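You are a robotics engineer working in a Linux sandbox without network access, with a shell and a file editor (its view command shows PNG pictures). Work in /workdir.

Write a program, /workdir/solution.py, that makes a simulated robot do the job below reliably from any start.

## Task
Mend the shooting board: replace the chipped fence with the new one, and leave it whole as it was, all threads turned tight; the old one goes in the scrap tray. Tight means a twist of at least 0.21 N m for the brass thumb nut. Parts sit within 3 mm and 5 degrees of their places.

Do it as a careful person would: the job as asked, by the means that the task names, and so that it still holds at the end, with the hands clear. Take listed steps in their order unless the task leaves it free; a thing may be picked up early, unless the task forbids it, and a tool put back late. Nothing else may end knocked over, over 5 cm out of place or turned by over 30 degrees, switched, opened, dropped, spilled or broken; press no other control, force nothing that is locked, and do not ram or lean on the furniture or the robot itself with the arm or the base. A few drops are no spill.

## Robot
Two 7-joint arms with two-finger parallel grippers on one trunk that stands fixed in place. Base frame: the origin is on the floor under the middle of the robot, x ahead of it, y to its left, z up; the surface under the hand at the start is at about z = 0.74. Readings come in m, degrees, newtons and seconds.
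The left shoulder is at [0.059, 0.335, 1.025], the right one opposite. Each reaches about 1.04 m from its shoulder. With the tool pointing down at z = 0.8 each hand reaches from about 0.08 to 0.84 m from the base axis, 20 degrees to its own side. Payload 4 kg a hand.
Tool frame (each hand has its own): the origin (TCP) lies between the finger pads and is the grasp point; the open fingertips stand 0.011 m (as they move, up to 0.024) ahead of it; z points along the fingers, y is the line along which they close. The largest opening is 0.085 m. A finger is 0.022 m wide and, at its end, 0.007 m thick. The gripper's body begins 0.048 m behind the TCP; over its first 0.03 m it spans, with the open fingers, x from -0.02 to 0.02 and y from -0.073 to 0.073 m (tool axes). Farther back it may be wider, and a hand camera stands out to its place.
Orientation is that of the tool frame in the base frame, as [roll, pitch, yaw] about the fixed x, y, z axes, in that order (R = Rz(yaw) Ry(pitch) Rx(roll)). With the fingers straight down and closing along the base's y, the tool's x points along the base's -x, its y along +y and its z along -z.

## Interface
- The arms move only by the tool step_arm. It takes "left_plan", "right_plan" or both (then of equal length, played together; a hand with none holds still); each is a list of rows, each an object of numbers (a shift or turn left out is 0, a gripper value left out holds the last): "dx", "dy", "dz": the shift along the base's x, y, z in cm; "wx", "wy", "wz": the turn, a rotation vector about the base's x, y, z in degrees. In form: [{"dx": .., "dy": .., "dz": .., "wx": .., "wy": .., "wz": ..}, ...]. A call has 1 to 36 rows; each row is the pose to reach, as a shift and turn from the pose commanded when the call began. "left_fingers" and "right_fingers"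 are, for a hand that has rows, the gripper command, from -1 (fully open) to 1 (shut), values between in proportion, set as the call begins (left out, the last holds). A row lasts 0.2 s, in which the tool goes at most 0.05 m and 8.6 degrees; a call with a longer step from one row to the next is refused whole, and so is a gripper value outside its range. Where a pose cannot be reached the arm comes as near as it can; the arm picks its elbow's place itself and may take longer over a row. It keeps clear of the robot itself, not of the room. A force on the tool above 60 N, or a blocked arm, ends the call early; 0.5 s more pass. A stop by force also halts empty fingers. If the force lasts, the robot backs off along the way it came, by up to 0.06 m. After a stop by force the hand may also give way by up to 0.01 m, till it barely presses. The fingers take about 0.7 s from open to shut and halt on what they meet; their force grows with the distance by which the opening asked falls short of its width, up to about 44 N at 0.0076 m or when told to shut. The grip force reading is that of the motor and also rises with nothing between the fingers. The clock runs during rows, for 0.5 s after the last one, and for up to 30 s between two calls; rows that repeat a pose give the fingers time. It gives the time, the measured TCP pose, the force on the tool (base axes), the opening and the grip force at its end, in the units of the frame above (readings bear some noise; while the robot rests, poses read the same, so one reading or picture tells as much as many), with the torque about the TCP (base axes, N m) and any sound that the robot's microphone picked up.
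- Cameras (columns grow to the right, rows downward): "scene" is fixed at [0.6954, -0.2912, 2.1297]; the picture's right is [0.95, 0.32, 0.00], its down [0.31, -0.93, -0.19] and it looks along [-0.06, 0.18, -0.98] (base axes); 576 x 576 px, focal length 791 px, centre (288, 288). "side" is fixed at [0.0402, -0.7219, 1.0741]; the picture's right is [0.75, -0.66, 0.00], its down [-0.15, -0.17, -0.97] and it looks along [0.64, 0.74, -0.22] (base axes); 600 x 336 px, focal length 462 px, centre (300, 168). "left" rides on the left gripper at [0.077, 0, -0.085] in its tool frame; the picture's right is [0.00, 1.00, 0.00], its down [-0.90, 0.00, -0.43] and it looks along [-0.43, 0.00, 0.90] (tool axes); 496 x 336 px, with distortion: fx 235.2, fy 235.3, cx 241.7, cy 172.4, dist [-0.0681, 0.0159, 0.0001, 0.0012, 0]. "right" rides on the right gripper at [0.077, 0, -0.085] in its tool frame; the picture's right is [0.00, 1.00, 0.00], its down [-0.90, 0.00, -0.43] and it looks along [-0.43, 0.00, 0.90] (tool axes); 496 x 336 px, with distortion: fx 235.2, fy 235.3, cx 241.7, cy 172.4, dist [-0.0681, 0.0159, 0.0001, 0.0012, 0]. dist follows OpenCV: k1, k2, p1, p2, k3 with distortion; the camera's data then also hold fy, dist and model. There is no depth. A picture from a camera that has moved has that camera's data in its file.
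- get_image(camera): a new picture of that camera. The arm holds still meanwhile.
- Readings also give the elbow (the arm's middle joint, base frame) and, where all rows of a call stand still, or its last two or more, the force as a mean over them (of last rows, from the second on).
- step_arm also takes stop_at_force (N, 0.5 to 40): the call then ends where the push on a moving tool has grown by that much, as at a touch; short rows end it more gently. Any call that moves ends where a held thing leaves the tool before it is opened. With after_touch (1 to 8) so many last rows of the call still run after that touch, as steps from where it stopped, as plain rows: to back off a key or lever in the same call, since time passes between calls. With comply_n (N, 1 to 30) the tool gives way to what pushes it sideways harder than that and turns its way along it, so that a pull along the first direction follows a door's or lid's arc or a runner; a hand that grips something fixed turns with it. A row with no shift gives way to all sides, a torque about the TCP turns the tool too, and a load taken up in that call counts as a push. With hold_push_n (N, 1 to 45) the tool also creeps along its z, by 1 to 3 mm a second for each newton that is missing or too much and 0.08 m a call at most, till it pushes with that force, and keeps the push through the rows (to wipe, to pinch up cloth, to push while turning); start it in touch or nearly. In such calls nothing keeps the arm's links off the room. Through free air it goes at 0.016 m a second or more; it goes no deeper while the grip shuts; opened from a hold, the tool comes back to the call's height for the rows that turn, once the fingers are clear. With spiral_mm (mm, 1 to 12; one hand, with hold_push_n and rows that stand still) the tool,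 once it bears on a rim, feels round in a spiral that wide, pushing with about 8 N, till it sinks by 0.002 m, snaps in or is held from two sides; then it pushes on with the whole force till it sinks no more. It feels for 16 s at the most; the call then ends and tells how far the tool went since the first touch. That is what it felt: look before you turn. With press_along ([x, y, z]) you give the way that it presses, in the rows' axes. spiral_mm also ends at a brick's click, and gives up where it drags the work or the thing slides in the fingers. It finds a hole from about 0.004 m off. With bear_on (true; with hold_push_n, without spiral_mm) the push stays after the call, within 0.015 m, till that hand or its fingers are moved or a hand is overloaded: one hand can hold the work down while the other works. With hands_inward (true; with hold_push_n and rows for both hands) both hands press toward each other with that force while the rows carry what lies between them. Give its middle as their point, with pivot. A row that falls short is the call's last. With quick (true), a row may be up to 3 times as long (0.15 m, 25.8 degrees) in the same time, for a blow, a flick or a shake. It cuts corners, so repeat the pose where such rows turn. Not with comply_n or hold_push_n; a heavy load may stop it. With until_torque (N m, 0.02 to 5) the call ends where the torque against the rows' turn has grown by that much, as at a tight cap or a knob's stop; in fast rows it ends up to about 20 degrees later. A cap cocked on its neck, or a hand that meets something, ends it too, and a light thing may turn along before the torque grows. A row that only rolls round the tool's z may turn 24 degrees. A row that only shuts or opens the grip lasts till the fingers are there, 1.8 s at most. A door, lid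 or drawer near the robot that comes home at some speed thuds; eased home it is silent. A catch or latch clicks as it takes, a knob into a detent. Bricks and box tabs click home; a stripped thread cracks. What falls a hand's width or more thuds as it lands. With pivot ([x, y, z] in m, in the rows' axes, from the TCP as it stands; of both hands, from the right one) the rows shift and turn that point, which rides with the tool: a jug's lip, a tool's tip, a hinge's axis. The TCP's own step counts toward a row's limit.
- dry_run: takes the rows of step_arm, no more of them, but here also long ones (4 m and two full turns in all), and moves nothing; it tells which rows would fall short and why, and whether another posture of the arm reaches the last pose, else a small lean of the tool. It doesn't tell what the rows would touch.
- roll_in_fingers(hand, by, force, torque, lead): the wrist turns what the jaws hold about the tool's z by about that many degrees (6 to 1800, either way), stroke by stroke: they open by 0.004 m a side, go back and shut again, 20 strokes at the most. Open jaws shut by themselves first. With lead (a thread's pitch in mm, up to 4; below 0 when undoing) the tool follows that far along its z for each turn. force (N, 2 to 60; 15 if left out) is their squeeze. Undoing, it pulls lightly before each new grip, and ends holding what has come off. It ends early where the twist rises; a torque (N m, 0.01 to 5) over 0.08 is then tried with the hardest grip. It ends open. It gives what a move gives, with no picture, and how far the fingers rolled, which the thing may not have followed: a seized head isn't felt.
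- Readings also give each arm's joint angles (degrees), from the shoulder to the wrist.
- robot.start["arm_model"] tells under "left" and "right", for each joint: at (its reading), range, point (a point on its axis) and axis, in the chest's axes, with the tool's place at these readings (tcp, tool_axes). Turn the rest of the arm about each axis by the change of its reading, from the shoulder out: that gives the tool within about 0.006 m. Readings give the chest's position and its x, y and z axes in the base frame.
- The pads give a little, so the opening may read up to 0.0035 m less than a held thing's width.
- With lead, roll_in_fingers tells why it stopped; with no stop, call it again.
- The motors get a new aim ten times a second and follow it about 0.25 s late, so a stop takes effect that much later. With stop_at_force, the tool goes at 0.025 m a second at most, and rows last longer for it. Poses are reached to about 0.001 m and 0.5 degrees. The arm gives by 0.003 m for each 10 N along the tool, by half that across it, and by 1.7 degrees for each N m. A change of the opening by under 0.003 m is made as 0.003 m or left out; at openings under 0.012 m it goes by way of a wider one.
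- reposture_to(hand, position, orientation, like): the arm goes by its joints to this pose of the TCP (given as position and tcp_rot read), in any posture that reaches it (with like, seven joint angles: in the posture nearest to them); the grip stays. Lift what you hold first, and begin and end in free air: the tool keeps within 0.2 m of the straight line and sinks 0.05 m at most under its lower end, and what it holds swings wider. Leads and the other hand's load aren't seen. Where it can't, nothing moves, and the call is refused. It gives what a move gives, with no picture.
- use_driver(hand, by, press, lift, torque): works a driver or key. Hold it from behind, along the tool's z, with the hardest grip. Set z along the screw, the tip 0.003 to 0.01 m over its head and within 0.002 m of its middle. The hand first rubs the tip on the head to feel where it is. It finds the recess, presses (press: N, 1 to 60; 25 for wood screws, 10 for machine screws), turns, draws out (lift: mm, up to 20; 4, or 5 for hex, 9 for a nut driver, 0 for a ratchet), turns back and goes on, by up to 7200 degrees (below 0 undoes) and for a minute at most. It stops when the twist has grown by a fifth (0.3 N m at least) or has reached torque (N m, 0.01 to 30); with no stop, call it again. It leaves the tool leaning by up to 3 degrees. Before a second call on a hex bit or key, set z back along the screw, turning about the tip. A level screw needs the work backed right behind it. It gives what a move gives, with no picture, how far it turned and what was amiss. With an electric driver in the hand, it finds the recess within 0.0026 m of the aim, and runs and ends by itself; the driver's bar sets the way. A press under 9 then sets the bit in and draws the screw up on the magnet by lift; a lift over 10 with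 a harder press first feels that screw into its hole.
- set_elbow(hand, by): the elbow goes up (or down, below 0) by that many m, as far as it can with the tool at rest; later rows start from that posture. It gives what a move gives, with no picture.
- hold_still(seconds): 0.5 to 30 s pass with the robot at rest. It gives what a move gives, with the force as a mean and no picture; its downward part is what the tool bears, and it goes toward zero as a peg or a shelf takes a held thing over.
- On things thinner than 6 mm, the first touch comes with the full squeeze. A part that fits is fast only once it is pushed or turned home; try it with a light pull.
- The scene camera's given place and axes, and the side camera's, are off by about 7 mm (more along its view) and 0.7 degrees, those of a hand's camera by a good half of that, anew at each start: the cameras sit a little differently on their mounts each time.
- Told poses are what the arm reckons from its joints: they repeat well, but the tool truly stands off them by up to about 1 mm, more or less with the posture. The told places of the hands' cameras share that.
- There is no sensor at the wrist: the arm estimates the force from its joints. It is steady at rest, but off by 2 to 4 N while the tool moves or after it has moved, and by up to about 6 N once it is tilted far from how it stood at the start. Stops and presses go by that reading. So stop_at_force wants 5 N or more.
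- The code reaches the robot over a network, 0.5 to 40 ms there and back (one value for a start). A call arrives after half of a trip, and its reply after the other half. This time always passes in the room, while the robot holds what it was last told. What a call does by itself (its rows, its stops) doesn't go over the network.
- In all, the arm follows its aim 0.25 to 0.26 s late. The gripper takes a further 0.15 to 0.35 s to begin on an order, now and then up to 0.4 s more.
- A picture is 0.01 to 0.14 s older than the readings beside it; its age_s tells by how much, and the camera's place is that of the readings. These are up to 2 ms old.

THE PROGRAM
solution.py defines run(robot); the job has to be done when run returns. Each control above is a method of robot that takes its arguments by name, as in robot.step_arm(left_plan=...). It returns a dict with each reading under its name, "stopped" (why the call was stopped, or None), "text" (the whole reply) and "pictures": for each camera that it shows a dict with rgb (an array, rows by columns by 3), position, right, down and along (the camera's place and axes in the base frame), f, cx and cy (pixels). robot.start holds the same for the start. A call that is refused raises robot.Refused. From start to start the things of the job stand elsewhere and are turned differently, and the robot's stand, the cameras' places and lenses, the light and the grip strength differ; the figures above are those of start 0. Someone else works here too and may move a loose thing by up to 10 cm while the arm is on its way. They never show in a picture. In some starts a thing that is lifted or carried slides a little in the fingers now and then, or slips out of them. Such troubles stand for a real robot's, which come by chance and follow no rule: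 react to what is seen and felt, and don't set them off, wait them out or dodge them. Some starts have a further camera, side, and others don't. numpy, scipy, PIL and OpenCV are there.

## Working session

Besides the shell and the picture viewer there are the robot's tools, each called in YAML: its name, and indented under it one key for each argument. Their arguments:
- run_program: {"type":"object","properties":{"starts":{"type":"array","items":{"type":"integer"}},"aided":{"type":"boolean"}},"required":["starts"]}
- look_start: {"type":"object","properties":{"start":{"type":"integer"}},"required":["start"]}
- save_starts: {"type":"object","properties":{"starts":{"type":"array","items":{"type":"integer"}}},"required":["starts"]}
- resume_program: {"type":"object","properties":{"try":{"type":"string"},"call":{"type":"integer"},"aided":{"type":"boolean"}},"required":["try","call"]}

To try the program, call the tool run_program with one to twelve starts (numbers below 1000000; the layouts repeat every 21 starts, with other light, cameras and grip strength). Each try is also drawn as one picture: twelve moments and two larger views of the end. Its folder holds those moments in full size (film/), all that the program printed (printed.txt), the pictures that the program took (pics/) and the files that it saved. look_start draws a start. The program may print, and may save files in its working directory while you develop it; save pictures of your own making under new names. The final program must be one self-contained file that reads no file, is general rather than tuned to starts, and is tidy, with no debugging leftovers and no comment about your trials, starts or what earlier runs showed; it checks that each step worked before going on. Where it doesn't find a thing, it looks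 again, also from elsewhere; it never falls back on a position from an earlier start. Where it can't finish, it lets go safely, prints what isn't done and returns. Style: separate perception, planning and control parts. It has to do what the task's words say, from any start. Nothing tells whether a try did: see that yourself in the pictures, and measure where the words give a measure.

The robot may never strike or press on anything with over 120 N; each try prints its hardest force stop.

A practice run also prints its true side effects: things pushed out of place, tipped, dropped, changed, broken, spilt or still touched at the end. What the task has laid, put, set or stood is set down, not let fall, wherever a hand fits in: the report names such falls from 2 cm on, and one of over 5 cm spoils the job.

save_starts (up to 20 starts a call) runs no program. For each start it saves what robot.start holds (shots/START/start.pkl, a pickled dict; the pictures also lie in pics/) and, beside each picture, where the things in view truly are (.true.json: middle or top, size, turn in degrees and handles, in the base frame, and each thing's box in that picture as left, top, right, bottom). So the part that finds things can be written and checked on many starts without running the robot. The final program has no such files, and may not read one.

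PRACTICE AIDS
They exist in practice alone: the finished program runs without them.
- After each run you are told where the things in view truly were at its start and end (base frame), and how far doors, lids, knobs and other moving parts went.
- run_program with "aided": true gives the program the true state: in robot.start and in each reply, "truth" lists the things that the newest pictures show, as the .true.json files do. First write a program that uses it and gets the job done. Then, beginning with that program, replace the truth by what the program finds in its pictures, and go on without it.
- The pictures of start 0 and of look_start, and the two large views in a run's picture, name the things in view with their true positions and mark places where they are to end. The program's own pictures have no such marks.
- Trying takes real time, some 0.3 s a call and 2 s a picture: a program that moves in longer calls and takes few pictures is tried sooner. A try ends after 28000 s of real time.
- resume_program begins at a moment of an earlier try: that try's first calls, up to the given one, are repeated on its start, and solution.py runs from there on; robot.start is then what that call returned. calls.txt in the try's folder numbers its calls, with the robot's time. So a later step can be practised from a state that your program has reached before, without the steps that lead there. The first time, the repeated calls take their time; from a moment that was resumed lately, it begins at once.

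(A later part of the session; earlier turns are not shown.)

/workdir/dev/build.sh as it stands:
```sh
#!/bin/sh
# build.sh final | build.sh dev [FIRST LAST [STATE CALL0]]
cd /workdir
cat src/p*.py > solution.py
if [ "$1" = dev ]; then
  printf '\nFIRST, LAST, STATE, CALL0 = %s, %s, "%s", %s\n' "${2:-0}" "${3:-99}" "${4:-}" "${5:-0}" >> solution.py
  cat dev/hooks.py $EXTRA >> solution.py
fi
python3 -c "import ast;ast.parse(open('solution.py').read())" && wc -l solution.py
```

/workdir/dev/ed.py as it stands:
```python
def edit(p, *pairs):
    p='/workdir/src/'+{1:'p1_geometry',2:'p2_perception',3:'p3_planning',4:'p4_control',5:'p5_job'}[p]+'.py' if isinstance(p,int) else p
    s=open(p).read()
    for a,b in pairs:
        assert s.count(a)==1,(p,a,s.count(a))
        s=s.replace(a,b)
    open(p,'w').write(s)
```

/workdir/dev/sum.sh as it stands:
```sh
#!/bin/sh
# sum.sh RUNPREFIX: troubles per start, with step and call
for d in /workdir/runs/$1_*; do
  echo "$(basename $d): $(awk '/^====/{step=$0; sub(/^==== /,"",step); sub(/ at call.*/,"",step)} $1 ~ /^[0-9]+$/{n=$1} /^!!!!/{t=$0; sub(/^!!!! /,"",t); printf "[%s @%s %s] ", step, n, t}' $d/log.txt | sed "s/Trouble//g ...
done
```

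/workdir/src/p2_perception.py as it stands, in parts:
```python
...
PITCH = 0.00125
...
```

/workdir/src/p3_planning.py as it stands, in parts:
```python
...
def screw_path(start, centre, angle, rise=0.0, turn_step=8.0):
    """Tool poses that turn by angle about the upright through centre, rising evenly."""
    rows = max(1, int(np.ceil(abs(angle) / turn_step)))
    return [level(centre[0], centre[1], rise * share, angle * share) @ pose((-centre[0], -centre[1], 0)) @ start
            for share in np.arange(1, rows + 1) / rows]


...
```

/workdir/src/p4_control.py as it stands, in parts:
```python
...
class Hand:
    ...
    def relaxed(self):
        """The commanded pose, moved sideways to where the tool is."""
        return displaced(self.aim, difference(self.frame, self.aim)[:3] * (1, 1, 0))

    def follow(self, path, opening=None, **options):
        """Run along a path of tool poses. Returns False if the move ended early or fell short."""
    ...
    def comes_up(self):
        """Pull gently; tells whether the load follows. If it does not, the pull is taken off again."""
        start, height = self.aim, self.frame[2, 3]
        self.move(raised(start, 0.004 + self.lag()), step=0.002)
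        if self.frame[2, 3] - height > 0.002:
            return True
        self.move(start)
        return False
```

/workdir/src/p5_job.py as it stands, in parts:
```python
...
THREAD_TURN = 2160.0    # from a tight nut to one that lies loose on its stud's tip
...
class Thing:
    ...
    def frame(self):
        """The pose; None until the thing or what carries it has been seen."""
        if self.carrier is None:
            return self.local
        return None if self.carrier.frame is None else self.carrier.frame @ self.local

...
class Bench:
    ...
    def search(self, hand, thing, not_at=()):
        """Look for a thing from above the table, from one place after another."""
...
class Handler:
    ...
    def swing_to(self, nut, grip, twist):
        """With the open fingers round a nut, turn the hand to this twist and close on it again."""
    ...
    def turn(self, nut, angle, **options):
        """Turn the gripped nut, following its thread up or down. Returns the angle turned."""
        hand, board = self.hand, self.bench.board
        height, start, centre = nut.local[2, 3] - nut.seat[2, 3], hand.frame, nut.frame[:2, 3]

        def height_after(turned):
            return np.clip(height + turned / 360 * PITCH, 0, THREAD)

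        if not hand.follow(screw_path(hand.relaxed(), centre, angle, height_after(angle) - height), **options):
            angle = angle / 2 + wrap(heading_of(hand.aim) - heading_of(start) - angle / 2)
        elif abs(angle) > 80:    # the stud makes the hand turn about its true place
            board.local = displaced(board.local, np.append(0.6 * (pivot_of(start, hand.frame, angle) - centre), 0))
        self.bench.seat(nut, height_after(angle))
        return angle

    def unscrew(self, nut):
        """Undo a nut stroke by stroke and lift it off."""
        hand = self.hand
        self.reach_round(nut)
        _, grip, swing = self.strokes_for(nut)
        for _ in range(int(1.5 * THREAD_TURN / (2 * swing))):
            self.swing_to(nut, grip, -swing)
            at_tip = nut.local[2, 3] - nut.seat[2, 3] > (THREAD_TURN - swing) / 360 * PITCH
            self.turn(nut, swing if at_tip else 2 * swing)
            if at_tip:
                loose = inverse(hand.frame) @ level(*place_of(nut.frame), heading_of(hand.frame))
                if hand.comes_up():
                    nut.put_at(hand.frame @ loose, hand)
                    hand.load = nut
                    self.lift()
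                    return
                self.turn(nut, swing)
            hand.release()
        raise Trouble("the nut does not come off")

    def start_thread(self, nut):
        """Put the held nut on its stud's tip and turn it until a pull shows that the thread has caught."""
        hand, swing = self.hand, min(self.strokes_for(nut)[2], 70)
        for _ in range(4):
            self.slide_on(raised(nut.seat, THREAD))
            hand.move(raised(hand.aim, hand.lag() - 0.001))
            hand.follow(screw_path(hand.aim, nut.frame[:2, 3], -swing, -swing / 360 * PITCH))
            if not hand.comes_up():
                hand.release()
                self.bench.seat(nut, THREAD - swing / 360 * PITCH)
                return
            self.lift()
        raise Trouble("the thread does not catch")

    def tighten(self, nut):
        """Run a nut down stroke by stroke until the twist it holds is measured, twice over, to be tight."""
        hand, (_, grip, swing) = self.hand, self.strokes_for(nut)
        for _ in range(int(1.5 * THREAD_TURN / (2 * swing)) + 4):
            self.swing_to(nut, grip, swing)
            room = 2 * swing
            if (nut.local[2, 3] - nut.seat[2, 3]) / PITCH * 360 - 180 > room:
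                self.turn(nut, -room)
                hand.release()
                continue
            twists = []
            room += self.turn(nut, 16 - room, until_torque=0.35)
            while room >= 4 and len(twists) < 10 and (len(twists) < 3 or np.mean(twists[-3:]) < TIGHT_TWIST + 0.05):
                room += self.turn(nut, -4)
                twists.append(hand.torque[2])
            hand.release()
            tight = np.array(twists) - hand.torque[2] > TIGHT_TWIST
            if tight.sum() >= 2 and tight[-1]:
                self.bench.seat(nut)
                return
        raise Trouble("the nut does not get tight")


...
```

```bash
cd /workdir; for s in 126 127 97 96 135; do echo "--- $s"; python3 - runs/037_start$s/log.txt <<'E'
import sys,re
last=None;buf=[];step=''
for l in open(sys.argv[1]):
    l=l.rstrip()
    if l.startswith('===='): step=l[5:30]
    m=re.search(r'BOARD \S+ \(\[([^\]]+)\], (\S+)\)',l) or re.search(r'PIC.*board\[([^\]]+)\]/([^/]+)',l)
    if m:
        v=tuple(round(float(x)) for x in m[1].split(',')[:2])+(round(float(m[2]),1),)
        if last and v[:2]!=last[:2]:
            print(step,last,'->',v)
            for b in buf[-7:]: print('     ',re.sub(r' q\[[^]]*\]','',b)[:150])
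        last=v;buf=[]
    elif re.match(r'\s*\d+ \d+s',l): buf.append(l)
E
done; dev/sum.sh 037
```

```text
--- 126
screw on and tighten the  (640, -15, -90.0) -> (639, -16, -91.0)
       372 596s r swing_to<tighten<fit_nut n8 p[719.4,-88.4,845.8] h101 e[0.2,-0.2,0.1,0.3,-0.0,-0.2] F[-0.5,-0.8,-0.7] Tz-0.14 o40.3/0
       373 597s r set_fingers<grip<swing_to n1 p[720.9,-88.3,846.0] h100 e[1.7,-0.1,0.3,0.3,-0.2,-0.3] F[3.2,0.6,-1.0] Tz-0.13 o29.1/34
       374 601s r turn<tighten<fit_nut n20 p[715.8,-82.8,844.8] h-60 e[1.2,-1.7,-0.4,0.0,-0.2,-0.3] F[3.2,-0.6,0.9] Tz-0.16 o29.1/35
       375 603s r set_fingers<release<_rel n1 p[715.8,-82.9,844.9] h-60 e[1.2,-1.8,-0.3,-0.0,-0.1,-0.5] F[-1.7,-0.4,0.4] Tz-0.19 o40.3/0
screw on and tighten the  (639, -16, -91.0) -> (638, -16, -91.0)
       537 913s r turn<tighten<fit_nut n1 p[617.5,-85.3,836.0] h-61 e[0.1,-0.0,-0.8,0.2,-0.4,0.7] F[-1.3,0.7,-2.4] Tz0.21 o28.8/35
       538 914s r turn<tighten<fit_nut n1 p[617.5,-85.3,836.1] h-65 e[-0.0,-0.0,-0.7,0.2,-0.2,1.1] F[-0.8,0.3,-3.2] Tz0.3 o29.1/35
       539 914s r turn<tighten<fit_nut n1 p[617.5,-85.3,836.1] h-69 e[-0.0,-0.0,-0.7,0.2,-0.2,1.3] F[-2.2,-0.7,-2.2] Tz0.45 o29.1/34
       540 915s r turn<tighten<fit_nut n1 p[617.5,-85.4,836.0] h-73 e[-0.0,-0.1,-0.8,0.1,-0.1,1.0] F[-0.2,-2.3,-2.9] Tz0.28 o29.6/35
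       541 916s r turn<tighten<fit_nut n1 p[617.3,-85.4,835.8] h-77 e[-0.2,-0.0,-1.0,0.2,0.0,1.0] F[-3.7,-0.6,-2.5] Tz0.24 o29.6/36
       542 916s r turn<tighten<fit_nut n1 p[617.2,-85.2,835.8] h-81 e[-0.1,0.2,-1.0,-0.1,-0.1,0.7] F[-1.1,1.9,-3.0] Tz0.12 o30.1/35
       543 918s r set_fingers<release<_rel n1 p[617.4,-84.9,836.2] h-82 e[0.1,0.5,-0.6,0.0,-0.3,0.1] F[-2.1,-1.0,0.8] Tz-0.19 o41.6/0
--- 127
take off the far nut at c (640, -65, -90.0) -> (639, -65, -90.0)
        82 185s r travel<reach_down<reach_round n2 p[718.6,-135.4,865.6] h17 e[0.7,0.2,0.2,-0.1,0.1,0.0] F[0.8,-0.1,1.0] Tz-0.01 o42.8/0
        83 187s r move<reach_down<reach_round n7 p[717.9,-135.9,835.5] h17 e[0.0,-0.3,-0.9,-0.2,0.2,0.0] F[1.8,0.0,2.8] Tz0.07 o42.8/0
        84 190s r swing_to<unscrew<take_off n6 p[718.0,-136.4,836.6] h257 e[0.1,-0.8,0.2,-0.2,0.1,-0.2] F[-0.3,0.2,1.5] Tz0.01 o42.8/0
        85 192s r set_fingers<grip<swing_to n1 p[718.5,-135.8,836.6] h257 e[0.6,-0.2,0.2,-0.1,0.1,-0.2] F[3.6,0.9,0.5] Tz-0.01 o29.2/42
        86 198s r turn<unscrew<take_off n30 p[717.1,-134.3,837.1] h137 e[-0.3,1.8,-0.2,0.3,-0.1,0.5] F[4.6,3.1,0.5] Tz0.06 o29.2/42
        87 199s r set_fingers<release<_rel n1 p[717.1,-136.2,837.2] h137 e[-0.3,-0.1,-0.1,-0.2,-0.1,0.0] F[1.1,-0.4,-1.7] Tz-0.03 o40.0/0
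screw on and tighten the  (639, -65, -90.0) -> (639, -66, -91.0)
       343 558s r swing_to<tighten<fit_nut n10 p[716.8,-137.0,842.9] h137 e[-0.2,-0.1,-0.3,0.0,-0.1,0.2] F[-0.1,-0.5,2.0] Tz-0.03 o40.0/0
       344 559s r set_fingers<grip<swing_to n1 p[718.2,-135.4,843.5] h137 e[1.2,1.5,0.3,0.1,-0.4,0.2] F[2.3,0.9,0.6] Tz-0.03 o29.6/42
       345 566s r turn<tighten<fit_nut n30 p[717.2,-136.5,842.0] h257 e[2.1,0.2,-0.3,0.1,-0.3,-0.1] F[7.1,2.8,1.5] Tz-0.04 o29.6/42
       346 568s r set_fingers<release<_rel n1 p[717.2,-136.6,842.0] h256 e[2.1,0.1,-0.3,0.1,-0.2,-0.3] F[3.1,-0.3,1.0] Tz-0.08 o40.4/0
--- 97
screw on and tighten the  (640, 35, -90.0) -> (639, 34, -90.0)
       359 574s r ease_down<slide_on<start_thread n1 p[715.6,-37.2,846.6] h25 e[-0.1,0.2,0.5,0.5,0.2,0.0] F[-0.5,-0.9,1.8] Tz-0.01 o29.2/38
       360 574s r ease_down<slide_on<start_thread n1 p[715.6,-37.2,846.6] h25 e[-0.1,0.2,2.0,0.5,0.2,0.0] F[-1.2,-1.2,5.4] Tz-0.02 o29.2/37
       361 575s r move<start_thread<fit_nut n2 p[715.6,-37.2,846.6] h25 e[-0.1,0.2,1.0,0.5,0.2,0.0] F[-0.1,-0.7,4.7] Tz-0.01 o29.2/38
       362 578s r start_thread<fit_nut<<lambda> n9 p[716.2,-31.8,846.3] h-45 e[1.1,1.3,0.9,0.1,-0.4,-0.0] F[4.0,2.1,2.8] Tz-0.1 o28.8/38
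       363 579s r move<comes_up<start_thread n4 p[715.4,-32.3,846.5] h-46 e[0.3,0.8,-3.8,0.1,-0.4,-0.2] F[5.1,2.9,-2.9] Tz-0.22 o28.8/38
       364 580s r move<comes_up<start_thread n2 p[715.4,-32.3,846.5] h-46 e[0.3,0.8,1.1,0.2,-0.4,-0.2] F[3.1,3.1,2.9] Tz-0.22 o28.8/38
       365 581s r set_fingers<release<_rel n1 p[715.2,-33.2,845.2] h-46 e[0.1,-0.1,-0.2,0.1,-0.4,-0.2] F[-0.1,1.3,0.3] Tz-0.1 o40.3/0
screw on and tighten the  (639, 34, -90.0) -> (638, 33, -91.0)
       527 813s r ease_down<slide_on<start_thread n1 p[617.9,-36.6,844.7] h28 e[0.1,0.1,1.5,0.2,0.1,-0.2] F[-0.8,1.3,3.7] Tz-0.01 o30.1/38
       528 814s r ease_down<slide_on<start_thread n1 p[617.9,-36.6,844.7] h28 e[0.1,0.1,3.0,0.3,0.0,-0.2] F[-1.1,1.1,5.0] Tz0.0 o30.1/38
       529 814s r move<start_thread<fit_nut n2 p[617.9,-36.6,844.7] h28 e[0.1,0.1,1.0,0.2,0.1,-0.2] F[-0.5,1.4,2.6] Tz0.0 o30.1/38
       530 817s r start_thread<fit_nut<<lambda> n9 p[617.8,-35.4,844.4] h-42 e[1.6,2.1,0.9,0.1,-0.4,0.1] F[5.1,5.8,3.0] Tz-0.02 o30.1/38
       531 818s r move<comes_up<start_thread n4 p[616.9,-36.3,844.4] h-42 e[0.7,1.2,-4.0,0.3,-0.4,-0.1] F[6.0,6.8,-4.1] Tz-0.06 o30.1/38
       532 819s r move<comes_up<start_thread n2 p[616.9,-36.3,844.4] h-42 e[0.7,1.2,0.9,0.2,-0.4,-0.1] F[2.9,5.0,3.8] Tz-0.05 o30.1/38
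       533 821s r set_fingers<release<_rel n1 p[616.9,-36.3,844.4] h-42 e[0.7,1.2,0.9,0.1,-0.4,-0.2] F[1.0,1.7,1.4] Tz-0.09 o41.6/0
--- 96
take off the far nut at c (690, -115, -90.0) -> (689, -116, -90.0)
        82 187s r travel<reach_down<reach_round n2 p[763.1,-186.7,867.2] h12 e[-0.5,0.5,-0.1,0.2,0.0,-0.0] F[0.5,0.3,0.9] Tz0.08 o43.2/0
        83 189s r move<reach_down<reach_round n7 p[763.8,-187.2,838.1] h12 e[0.2,-0.0,-0.1,0.1,0.0,-0.1] F[0.8,-0.6,0.2] Tz0.03 o43.2/0
        84 191s r swing_to<unscrew<take_off n4 p[766.1,-183.1,838.3] h-63 e[0.3,-0.5,0.1,-0.3,0.1,0.1] F[-0.3,-1.0,-0.7] Tz0.16 o43.2/0
        85 193s r set_fingers<grip<swing_to n1 p[767.6,-181.5,838.7] h-63 e[1.8,1.1,0.5,-0.1,-0.2,0.2] F[5.4,2.1,-0.2] Tz0.08 o30.0/33
        86 197s r turn<unscrew<take_off n19 p[767.3,-190.9,838.5] h87 e[2.0,-0.4,-0.2,0.2,-0.6,-0.1] F[9.5,-0.9,1.8] Tz-0.11 o30.0/33
        87 198s r set_fingers<release<_rel n1 p[767.3,-190.8,838.4] h87 e[2.0,-0.3,-0.3,0.2,-0.5,0.1] F[1.7,-1.0,1.9] Tz-0.02 o40.8/0
screw on and tighten the  (689, -116, -90.0) -> (688, -116, -91.0)
       376 609s r ease_down<slide_on<start_thread n1 p[762.7,-187.7,846.2] h12 e[0.4,0.0,0.3,0.2,-0.4,-0.1] F[0.5,-1.0,1.0] Tz0.12 o29.6/33
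       377 610s r ease_down<slide_on<start_thread n1 p[762.7,-187.7,846.2] h12 e[0.4,0.0,1.8,0.2,-0.4,-0.1] F[-0.2,-1.3,3.2] Tz0.13 o29.6/33
       378 610s r move<start_thread<fit_nut n2 p[762.7,-187.7,846.2] h12 e[0.4,0.0,1.0,0.2,-0.4,-0.1] F[0.3,-1.2,3.7] Tz0.12 o29.6/33
       379 613s r start_thread<fit_nut<<lambda> n9 p[765.0,-182.1,846.5] h-58 e[0.6,1.6,1.5,-0.2,-0.4,0.1] F[4.7,2.4,1.3] Tz0.1 o29.6/33
       380 614s r move<comes_up<start_thread n4 p[764.5,-182.5,846.5] h-58 e[0.1,1.2,-4.0,-0.3,-0.3,-0.1] F[2.9,2.1,-1.9] Tz0.01 o29.6/33
       381 615s r move<comes_up<start_thread n2 p[764.5,-182.5,846.5] h-58 e[0.1,1.2,1.5,-0.2,-0.2,0.0] F[0.5,3.2,2.2] Tz-0.02 o29.6/33
       382 616s r set_fingers<release<_rel n1 p[764.3,-183.7,844.8] h-58 e[-0.1,-0.0,-0.2,-0.3,-0.2,0.0] F[0.0,-1.2,0.0] Tz-0.08 o40.8/0
screw on and tighten the  (688, -116, -91.0) -> (688, -117, -91.0)
       384 620s r swing_to<tighten<fit_nut n8 p[765.2,-191.8,846.3] h87 e[-0.2,-0.5,0.8,0.5,0.1,0.3] F[1.4,-0.4,1.7] Tz-0.01 o40.8/0
       385 621s r set_fingers<grip<swing_to n1 p[766.5,-191.5,845.9] h87 e[1.1,-0.2,0.4,0.5,-0.1,0.1] F[3.6,0.2,0.5] Tz-0.04 o29.3/33
       386 625s r turn<tighten<fit_nut n19 p[763.3,-183.7,845.7] h-63 e[0.7,0.1,0.7,-0.0,-0.3,0.0] F[5.5,2.5,-0.3] Tz0.1 o29.3/34
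       387 627s r set_fingers<release<_rel n1 p[763.3,-183.8,845.7] h-63 e[0.7,0.0,0.7,-0.0,-0.3,0.0] F[0.4,-0.8,0.2] Tz0.05 o40.4/0
screw on and tighten the  (688, -117, -91.0) -> (687, -117, -91.0)
       409 673s r swing_to<tighten<fit_nut n8 p[764.7,-192.4,843.2] h87 e[-0.6,-0.4,0.3,0.6,-0.1,0.3] F[1.3,-0.8,1.1] Tz-0.01 o40.4/0
       410 674s r set_fingers<grip<swing_to n1 p[765.3,-191.8,842.1] h87 e[-0.0,0.2,-0.8,0.3,-0.0,0.2] F[1.9,2.4,0.8] Tz-0.16 o28.9/33
       411 680s r turn<tighten<fit_nut n19 p[764.1,-184.5,841.9] h-63 e[0.3,-0.2,-0.5,-0.2,0.1,0.1] F[0.0,0.3,-1.0] Tz0.01 o28.9/33
       412 682s r set_fingers<release<_rel n1 p[764.3,-184.1,842.7] h-63 e[0.5,0.2,0.3,-0.1,-0.2,0.1] F[0.8,-1.2,0.3] Tz0.19 o40.4/0
screw on and tighten the  (687, -117, -91.0) -> (688, -117, -91.0)
       434 727s r swing_to<tighten<fit_nut n8 p[765.4,-192.9,841.2] h87 e[0.1,-0.8,0.9,0.5,-0.3,0.3] F[1.4,-1.8,1.6] Tz0.12 o40.4/0
       435 728s r set_fingers<grip<swing_to n1 p[765.3,-192.7,841.3] h87 e[0.0,-0.6,1.0,0.1,-0.0,0.3] F[0.8,0.2,1.0] Tz-0.01 o28.9/33
       436 732s r turn<tighten<fit_nut n19 p[763.5,-183.8,841.0] h-63 e[0.1,-0.0,1.2,-0.1,-0.0,-0.1] F[-0.5,0.4,0.0] Tz-0.13 o28.9/33
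       437 733s r set_fingers<release<_rel n1 p[763.7,-184.3,841.1] h-63 e[0.3,-0.5,1.3,-0.1,-0.0,-0.1] F[0.6,-1.0,-1.6] Tz-0.25 o40.4/0
screw on and tighten the  (688, -117, -91.0) -> (687, -117, -91.0)
       439 737s r swing_to<tighten<fit_nut n8 p[765.3,-192.5,840.1] h87 e[-0.0,-0.4,0.3,0.6,-0.1,0.1] F[1.6,-0.5,1.3] Tz0.04 o40.4/0
       440 738s r set_fingers<grip<swing_to n1 p[765.2,-192.5,840.9] h87 e[-0.1,-0.4,1.1,0.1,0.2,0.1] F[0.2,-1.1,1.4] Tz0.02 o28.9/33
       441 742s r turn<tighten<fit_nut n19 p[763.5,-183.9,840.7] h-63 e[-0.1,0.0,1.5,0.0,0.1,0.1] F[-2.9,0.8,2.1] Tz-0.1 o28.9/33
       442 744s r set_fingers<release<_rel n1 p[764.2,-184.5,840.3] h-63 e[0.6,-0.6,1.1,-0.3,-0.4,0.1] F[-0.3,1.0,-0.3] Tz0.14 o40.4/0
screw on and tighten the  (687, -117, -91.0) -> (688, -117, -91.0)
       468 776s r swing_to<tighten<fit_nut n8 p[764.3,-191.5,838.5] h87 e[-1.1,0.6,0.2,0.8,-0.0,0.2] F[0.8,-1.8,0.3] Tz-0.1 o40.8/0
       469 778s r set_fingers<grip<swing_to n1 p[765.1,-191.9,838.7] h87 e[-0.3,0.2,0.4,0.5,-0.0,0.0] F[3.3,0.4,1.1] Tz-0.08 o29.6/32
       470 780s r turn<tighten<fit_nut n17 p[762.6,-190.7,838.5] h47 e[-0.1,-0.0,0.2,0.2,-0.3,0.1] F[2.0,-1.5,1.3] Tz-0.21 o28.9/32  stopped in row 6 (right
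       471 780s r turn<tighten<fit_nut n1 p[762.5,-190.5,838.5] h44 e[0.1,-0.0,0.2,0.2,-0.4,1.5] F[1.7,-1.3,1.6] Tz0.46 o29.3/33
       472 781s r turn<tighten<fit_nut n1 p[762.4,-190.2,838.5] h40 e[0.1,0.1,0.2,0.2,-0.5,1.5] F[3.1,-0.7,0.5] Tz0.28 o29.3/33
       473 782s r turn<tighten<fit_nut n1 p[762.0,-190.3,838.3] h37 e[-0.3,-0.3,0.0,0.2,-0.6,1.6] F[2.4,-1.7,0.1] Tz0.36 o29.6/33
       474 783s r set_fingers<release<_rel n1 p[762.0,-190.3,838.3] h36 e[-0.3,-0.3,0.0,0.2,-0.6,1.0] F[2.2,-1.4,0.7] Tz0.0 o40.8/0
--- 135
screw on and tighten the  (690, -65, -90.0) -> (689, -66, -90.0)
       371 600s r swing_to<tighten<fit_nut n7 p[767.5,-139.7,844.9] h81 e[-0.3,-0.7,-0.7,0.2,-0.1,-0.0] F[-0.7,0.5,1.2] Tz-0.25 o40.8/0
       372 601s r set_fingers<grip<swing_to n1 p[768.6,-139.4,845.9] h81 e[0.8,-0.4,0.3,0.2,-0.3,-0.1] F[2.6,1.3,0.5] Tz-0.25 o30.0/42
       373 605s r turn<tighten<fit_nut n17 p[766.4,-133.2,845.4] h-49 e[1.5,-1.2,0.2,-0.4,-0.2,-0.0] F[4.2,-1.3,0.6] Tz-0.21 o30.0/42
       374 607s r set_fingers<release<_rel n1 p[766.3,-133.2,845.3] h-49 e[1.4,-1.2,0.1,-0.4,-0.2,-0.1] F[0.1,-1.2,0.4] Tz-0.22 o40.8/0
037_start117: [lay chipped fence in scrap tray @229 ('views of board do not agree')] 
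037_start126: [tighten far nut @338 ('thumb nut left fingers')] 
037_start127: 
037_start135: 
037_start96: [tighten far nut @345 ('board has moved')] 
037_start97: 
```

```bash
cd /workdir; cat > dev/t42.py <<'E'
import sys,re,glob
import numpy as np
for d in sorted(sum([glob.glob(f'runs/{p}_*') for p in sys.argv[1:]],[])):
    step='';truth=None;out=[];cal=None;seen=set()
    for l in open(d+'/log.txt'):
        if l.startswith('===='): step=l
        m=re.search(r'PIC.*board\[([^\]]+)\]/([^/]+)',l)
        if m: truth=np.array([float(x) for x in m[1].split(',')[:2]])
        m=re.search(r'mount (\[[^\]]+\]) (\[[^\]]+\]) (\S+) misfit (\S+)',l)
        if m and 'find the board' in step: cal=(eval(m[1]),np.round(np.array(eval(m[2]))[:2]-truth,1),m[4])
        m=re.search(r'fit see_board .* m\[([^\]]+)\] y(\S+)',l)
        key=step[5:24]
        if m and 'take off the' in step and 'nut' in step and key not in seen:
            seen.add(key); p=np.array([float(x) for x in m[1].split(',')]); yaw=np.radians(float(m[2]))
            s=np.array([-0.02 if 'near' in step else 0.08,-0.07])*1e3
            stud=p[:2]+np.array([[np.cos(yaw),-np.sin(yaw)],[np.sin(yaw),np.cos(yaw)]])@s
            out.append(np.round(np.append(stud-truth-s,p[2]-756),1).tolist())
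    print(d[5:],'cal',cal[1],cal[2],'stud err',out,'mount',cal[0])
E
python3 dev/t42.py 033 034 037
```

```text
033_start74 cal [0.3 1.3] 0.3 stud err [[55.2, -51.5, 0.2], [-0.0, 1.0, -0.1]] mount [1.99, 1.39, 0.85, 0.24, 0.14, 0.06]
033_start75 cal [ 1.5 -0.9] 0.5 stud err [[1.2, 0.0, -0.1], [0.5, -0.4, 0.2]] mount [3.6, 1.91, -4.77, 0.46, 0.07, 0.03]
033_start76 cal [0.5 1.2] 0.2 stud err [[-0.4, 2.1, 0.4], [-0.6, 2.0, 0.0]] mount [2.62, 1.08, -6.85, -0.09, -0.07, -0.04]
033_start77 cal [-0.6  0.9] 0.3 stud err [[-1.0, 0.6, -0.3], [-1.2, 1.0, 0.0]] mount [0.8, -0.3, -5.17, 0.19, 0.02, 0.01]
033_start78 cal [-0.3  1.8] 0.4 stud err [[0.3, 1.3, 0.3], [-0.4, 1.8, 0.1]] mount [0.16, 0.96, -0.17, -0.08, -0.17, -0.08]
033_start79 cal [ 0.4 -2.1] 0.4 stud err [[0.2, -67.7, 0.1], [-0.3, -1.3, 0.2]] mount [-1.49, 0.5, -2.4, 0.29, 0.06, 0.03]
033_start80 cal [-1.3  1.1] 0.3 stud err [[-1.4, 1.2, 0.2], [-1.5, 1.0, 0.2]] mount [-1.54, 3.0, -4.19, -0.17, -0.36, -0.17]
033_start81 cal [ 1.  -0.7] 0.4 stud err [[0.3, 0.1, 0.5], [55.9, 28.8, -0.1]] mount [0.64, 2.64, -10.4, 0.05, -0.38, -0.17]
033_start82 cal [ 0.5 -0.6] 0.4 stud err [[0.3, -0.1, 0.1], [-0.4, -0.3, -0.5]] mount [2.7, 1.52, -6.27, -0.18, -0.21, -0.1]
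033_start83 cal [-1.1  0.6] 0.6 stud err [[-0.9, 0.3, 0.5], [-1.1, 0.9, 0.4]] mount [-0.35, 1.23, -1.2, -0.31, -0.13, -0.06]
033_start84 cal [ 0.6 -0.4] 0.4 stud err [[0.4, -0.0, 0.2], [-0.3, -0.3, 0.5]] mount [2.72, 1.51, -3.0, 0.3, -0.11, -0.05]
033_start85 cal [1.5 0.7] 0.3 stud err [[1.1, 0.9, 0.0], [0.5, 0.5, -0.4]] mount [2.12, -4.15, -8.94, 0.15, 0.03, 0.01]
034_start86 cal [-0.2 -1.1] 0.4 stud err [[0.1, -1.0, 0.1], [-0.4, -1.0, 0.1]] mount [-2.63, 3.28, -1.7, 0.3, -0.03, -0.01]
034_start87 cal [ 1.6 -1. ] 0.2 stud err [[1.7, -1.0, -0.1], [1.1, -1.1, 0.0]] mount [-1.18, -0.81, -3.74, -0.01, -0.16, -0.08]
034_start88 cal [-0.9 -1.4] 0.4 stud err [[-1.1, -1.3, 0.0], [-1.3, -1.5, -0.1]] mount [0.67, 5.68, 1.43, 0.04, 0.04, 0.02]
034_start89 cal [ 1.8 -0.4] 0.7 stud err [[1.7, -0.7, 0.1], [0.7, -0.2, -0.1]] mount [-0.13, 1.67, 4.1, -0.24, 0.21, 0.1]
034_start90 cal [0.7 1.9] 0.5 stud err [[0.3, 2.0, 0.1], [0.2, 2.5, -0.2]] mount [1.35, -4.49, -2.98, -0.03, 0.35, 0.16]
034_start91 cal [1.1 1.1] 0.3 stud err [[1.2, 0.5, 0.1], [0.6, 1.1, 0.1]] mount [0.47, -0.78, 4.24, 0.14, -0.28, -0.13]
034_start92 cal [1.  0.6] 0.5 stud err [[1.4, -0.4, 0.1], [0.8, -0.4, -0.5]] mount [-2.82, 0.26, -0.98, -0.24, -0.03, -0.01]
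034_start93 cal [-0.1 -1.2] 0.3 stud err [[0.0, -1.7, 0.0], [-0.5, -1.6, 0.1]] mount [2.6, 1.16, -7.61, -0.06, 0.24, 0.11]
034_start94 cal [ 0.8 -1.6] 0.4 stud err [[0.4, -1.0, 1.2], [0.1, -1.4, 0.4]] mount [2.55, 1.49, -10.08, -0.0, -0.17, -0.07]
034_start95 cal [0.9 0.8] 0.4 stud err [[1.4, 0.6, 0.0], [0.9, 0.7, -0.1]] mount [-0.66, 3.11, -4.0, 0.08, 0.16, 0.08]
034_start96 cal [-1.9 -0.7] 0.5 stud err [[-1.9, -0.7, 0.0], [-2.3, -0.9, -0.2]] mount [-1.38, 3.71, -7.96, -0.41, 0.07, 0.03]
034_start97 cal [-1.7  0.4] 0.2 stud err [[-1.6, 0.4, 0.2], [-1.9, 0.5, 0.5]] mount [2.73, 3.66, 1.89, -0.14, 0.11, 0.05]
037_start117 cal [1.6 0.2] 1.0 stud err [[1.2, -0.3, 0.0], [1.3, 0.4, 0.2]] mount [2.93, -0.77, 2.13, -0.18, 0.04, 0.02]
037_start126 cal [-1.2  1. ] 0.4 stud err [[-1.2, 0.9, 0.3], [-0.6, 0.0, -0.3]] mount [1.02, 2.14, -2.77, -0.22, -0.29, -0.13]
037_start127 cal [-1.9 -0.5] 0.4 stud err [[-1.5, -0.9, 0.3], [-2.2, -0.5, 0.4]] mount [0.22, 0.08, -0.91, -0.22, -0.02, -0.01]
037_start135 cal [-0.8  0.7] 0.4 stud err [[-1.0, 0.4, 0.3], [-1.4, 0.2, 0.4]] mount [-1.69, -0.97, -1.26, 0.08, 0.24, 0.11]
037_start96 cal [-1.7 -0.8] 0.6 stud err [[-2.1, -1.1, -0.4], [-2.2, -1.4, -0.4]] mount [-1.09, 3.97, -7.49, -0.33, 0.05, 0.02]
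037_start97 cal [-1.8  0.4] 0.3 stud err [[-1.6, 0.3, 0.3], [-2.1, 0.6, 0.8]] mount [2.83, 3.68, 1.87, -0.14, 0.07, 0.03]
```

```bash
cd /workdir; python3 - <<'E'
exec(open('/workdir/dev/ed.py').read())
edit(4,('''        start, height = self.aim, self.frame[2, 3]
''','''        start, height = self.relaxed(), self.frame[2, 3]
'''))
edit(5,('''        elif abs(angle) > 80:    # the stud''','''        elif abs(angle) > 25:    # the stud'''),
('''    def unscrew(self, nut):
''','''    def turn_by_feel(self, nut, angle):
        """Turn the gripped nut in short pieces, in which the hand finds the stud's axis without dragging the board."""
        pieces = int(np.ceil(abs(angle) / 35))
        for _ in range(pieces):
            self.turn(nut, angle / pieces)

    def unscrew(self, nut):
'''),
('''        for _ in range(int(1.5 * THREAD_TURN / (2 * swing))):
            self.swing_to(nut, grip, -swing)
''','''        for stroke in range(int(1.5 * THREAD_TURN / (2 * swing))):
            turn = self.turn if stroke else self.turn_by_feel
            self.swing_to(nut, grip, -swing)
'''),
('''            self.turn(nut, swing if at_tip else 2 * swing)
''','''            turn(nut, swing if at_tip else 2 * swing)
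'''),
('''                self.turn(nut, swing)
''','''                turn(nut, swing)
'''),
('''            hand.follow(screw_path(hand.aim, nut.frame[:2, 3], -swing, -swing / 360 * PITCH))
''','''            for angle in (-swing / 2, -swing / 2):
                hand.follow(screw_path(hand.relaxed(), nut.frame[:2, 3], angle, angle / 360 * PITCH))
'''),
('''        for _ in range(int(1.5 * THREAD_TURN / (2 * swing)) + 4):
            self.swing_to(nut, grip, swing)
''','''        for stroke in range(int(1.5 * THREAD_TURN / (2 * swing)) + 4):
            turn = self.turn if stroke else self.turn_by_feel
            self.swing_to(nut, grip, swing)
'''),
('''                self.turn(nut, -room)
''','''                turn(nut, -room)
'''))
E
sed -n '/    def turn(self/,/does not get tight/p' src/p5_job.py; dev/build.sh dev
```

```text
    def turn(self, nut, angle, **options):
        """Turn the gripped nut, following its thread up or down. Returns the angle turned."""
        hand, board = self.hand, self.bench.board
        height, start, centre = nut.local[2, 3] - nut.seat[2, 3], hand.frame, nut.frame[:2, 3]

        def height_after(turned):
            return np.clip(height + turned / 360 * PITCH, 0, THREAD)

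        if not hand.follow(screw_path(hand.relaxed(), centre, angle, height_after(angle) - height), **options):
            angle = angle / 2 + wrap(heading_of(hand.aim) - heading_of(start) - angle / 2)
        elif abs(angle) > 25:    # the stud makes the hand turn about its true place
            board.local = displaced(board.local, np.append(0.6 * (pivot_of(start, hand.frame, angle) - centre), 0))
        self.bench.seat(nut, height_after(angle))
        return angle

    def turn_by_feel(self, nut, angle):
        """Turn the gripped nut in short pieces, in which the hand finds the stud's axis without dragging the board."""
        pieces = int(np.ceil(abs(angle) / 35))
        for _ in range(pieces):
            self.turn(nut, angle / pieces)

    def unscrew(self, nut):
        """Undo a nut stroke by stroke and lift it off."""
        hand = self.hand
        self.reach_round(nut)
        _, grip, swing = self.strokes_for(nut)
        for stroke in range(int(1.5 * THREAD_TURN / (2 * swing))):
            turn = self.turn if stroke else self.turn_by_feel
            self.swing_to(nut, grip, -swing)
            at_tip = nut.local[2, 3] - nut.seat[2, 3] > (THREAD_TURN - swing) / 360 * PITCH
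            turn(nut, swing if at_tip else 2 * swing)
            if at_tip:
                loose = inverse(hand.frame) @ level(*place_of(nut.frame), heading_of(hand.frame))
                if hand.comes_up():
                    nut.put_at(hand.frame @ loose, hand)
                    hand.load = nut
                    self.lift()
                    return
                turn(nut, swing)
            hand.release()
        raise Trouble("the nut does not come off")

    def start_thread(self, nut):
        """Put the held nut on its stud's tip and turn it until a pull shows that the thread has caught."""
        hand, swing = self.hand, min(self.strokes_for(nut)[2], 70)
        for _ in range(4):
            self.slide_on(raised(nut.seat, THREAD))
            hand.move(raised(hand.aim, hand.lag() - 0.001))
            for angle in (-swing / 2, -swing / 2):
                hand.follow(screw_path(hand.relaxed(), nut.frame[:2, 3], angle, angle / 360 * PITCH))
            if not hand.comes_up():
                hand.release()
                self.bench.seat(nut, THREAD - swing / 360 * PITCH)
                return
            self.lift()
        raise Trouble("the thread does not catch")

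    def tighten(self, nut):
        """Run a nut down stroke by stroke until the twist it holds is measured, twice over, to be tight."""
        hand, (_, grip, swing) = self.hand, self.strokes_for(nut)
        for stroke in range(int(1.5 * THREAD_TURN / (2 * swing)) + 4):
            turn = self.turn if stroke else self.turn_by_feel
            self.swing_to(nut, grip, swing)
            room = 2 * swing
            if (nut.local[2, 3] - nut.seat[2, 3]) / PITCH * 360 - 180 > room:
                turn(nut, -room)
                hand.release()
                continue
            twists = []
            room += self.turn(nut, 16 - room, until_torque=0.35)
            while room >= 4 and len(twists) < 10 and (len(twists) < 3 or np.mean(twists[-3:]) < TIGHT_TWIST + 0.05):
                room += self.turn(nut, -4)
                twists.append(hand.torque[2])
            hand.release()
            tight = np.array(twists) - hand.torque[2] > TIGHT_TWIST
            if tight.sum() >= 2 and tight[-1]:
                self.bench.seat(nut)
                return
        raise Trouble("the nut does not get tight")
1876 solution.py
```

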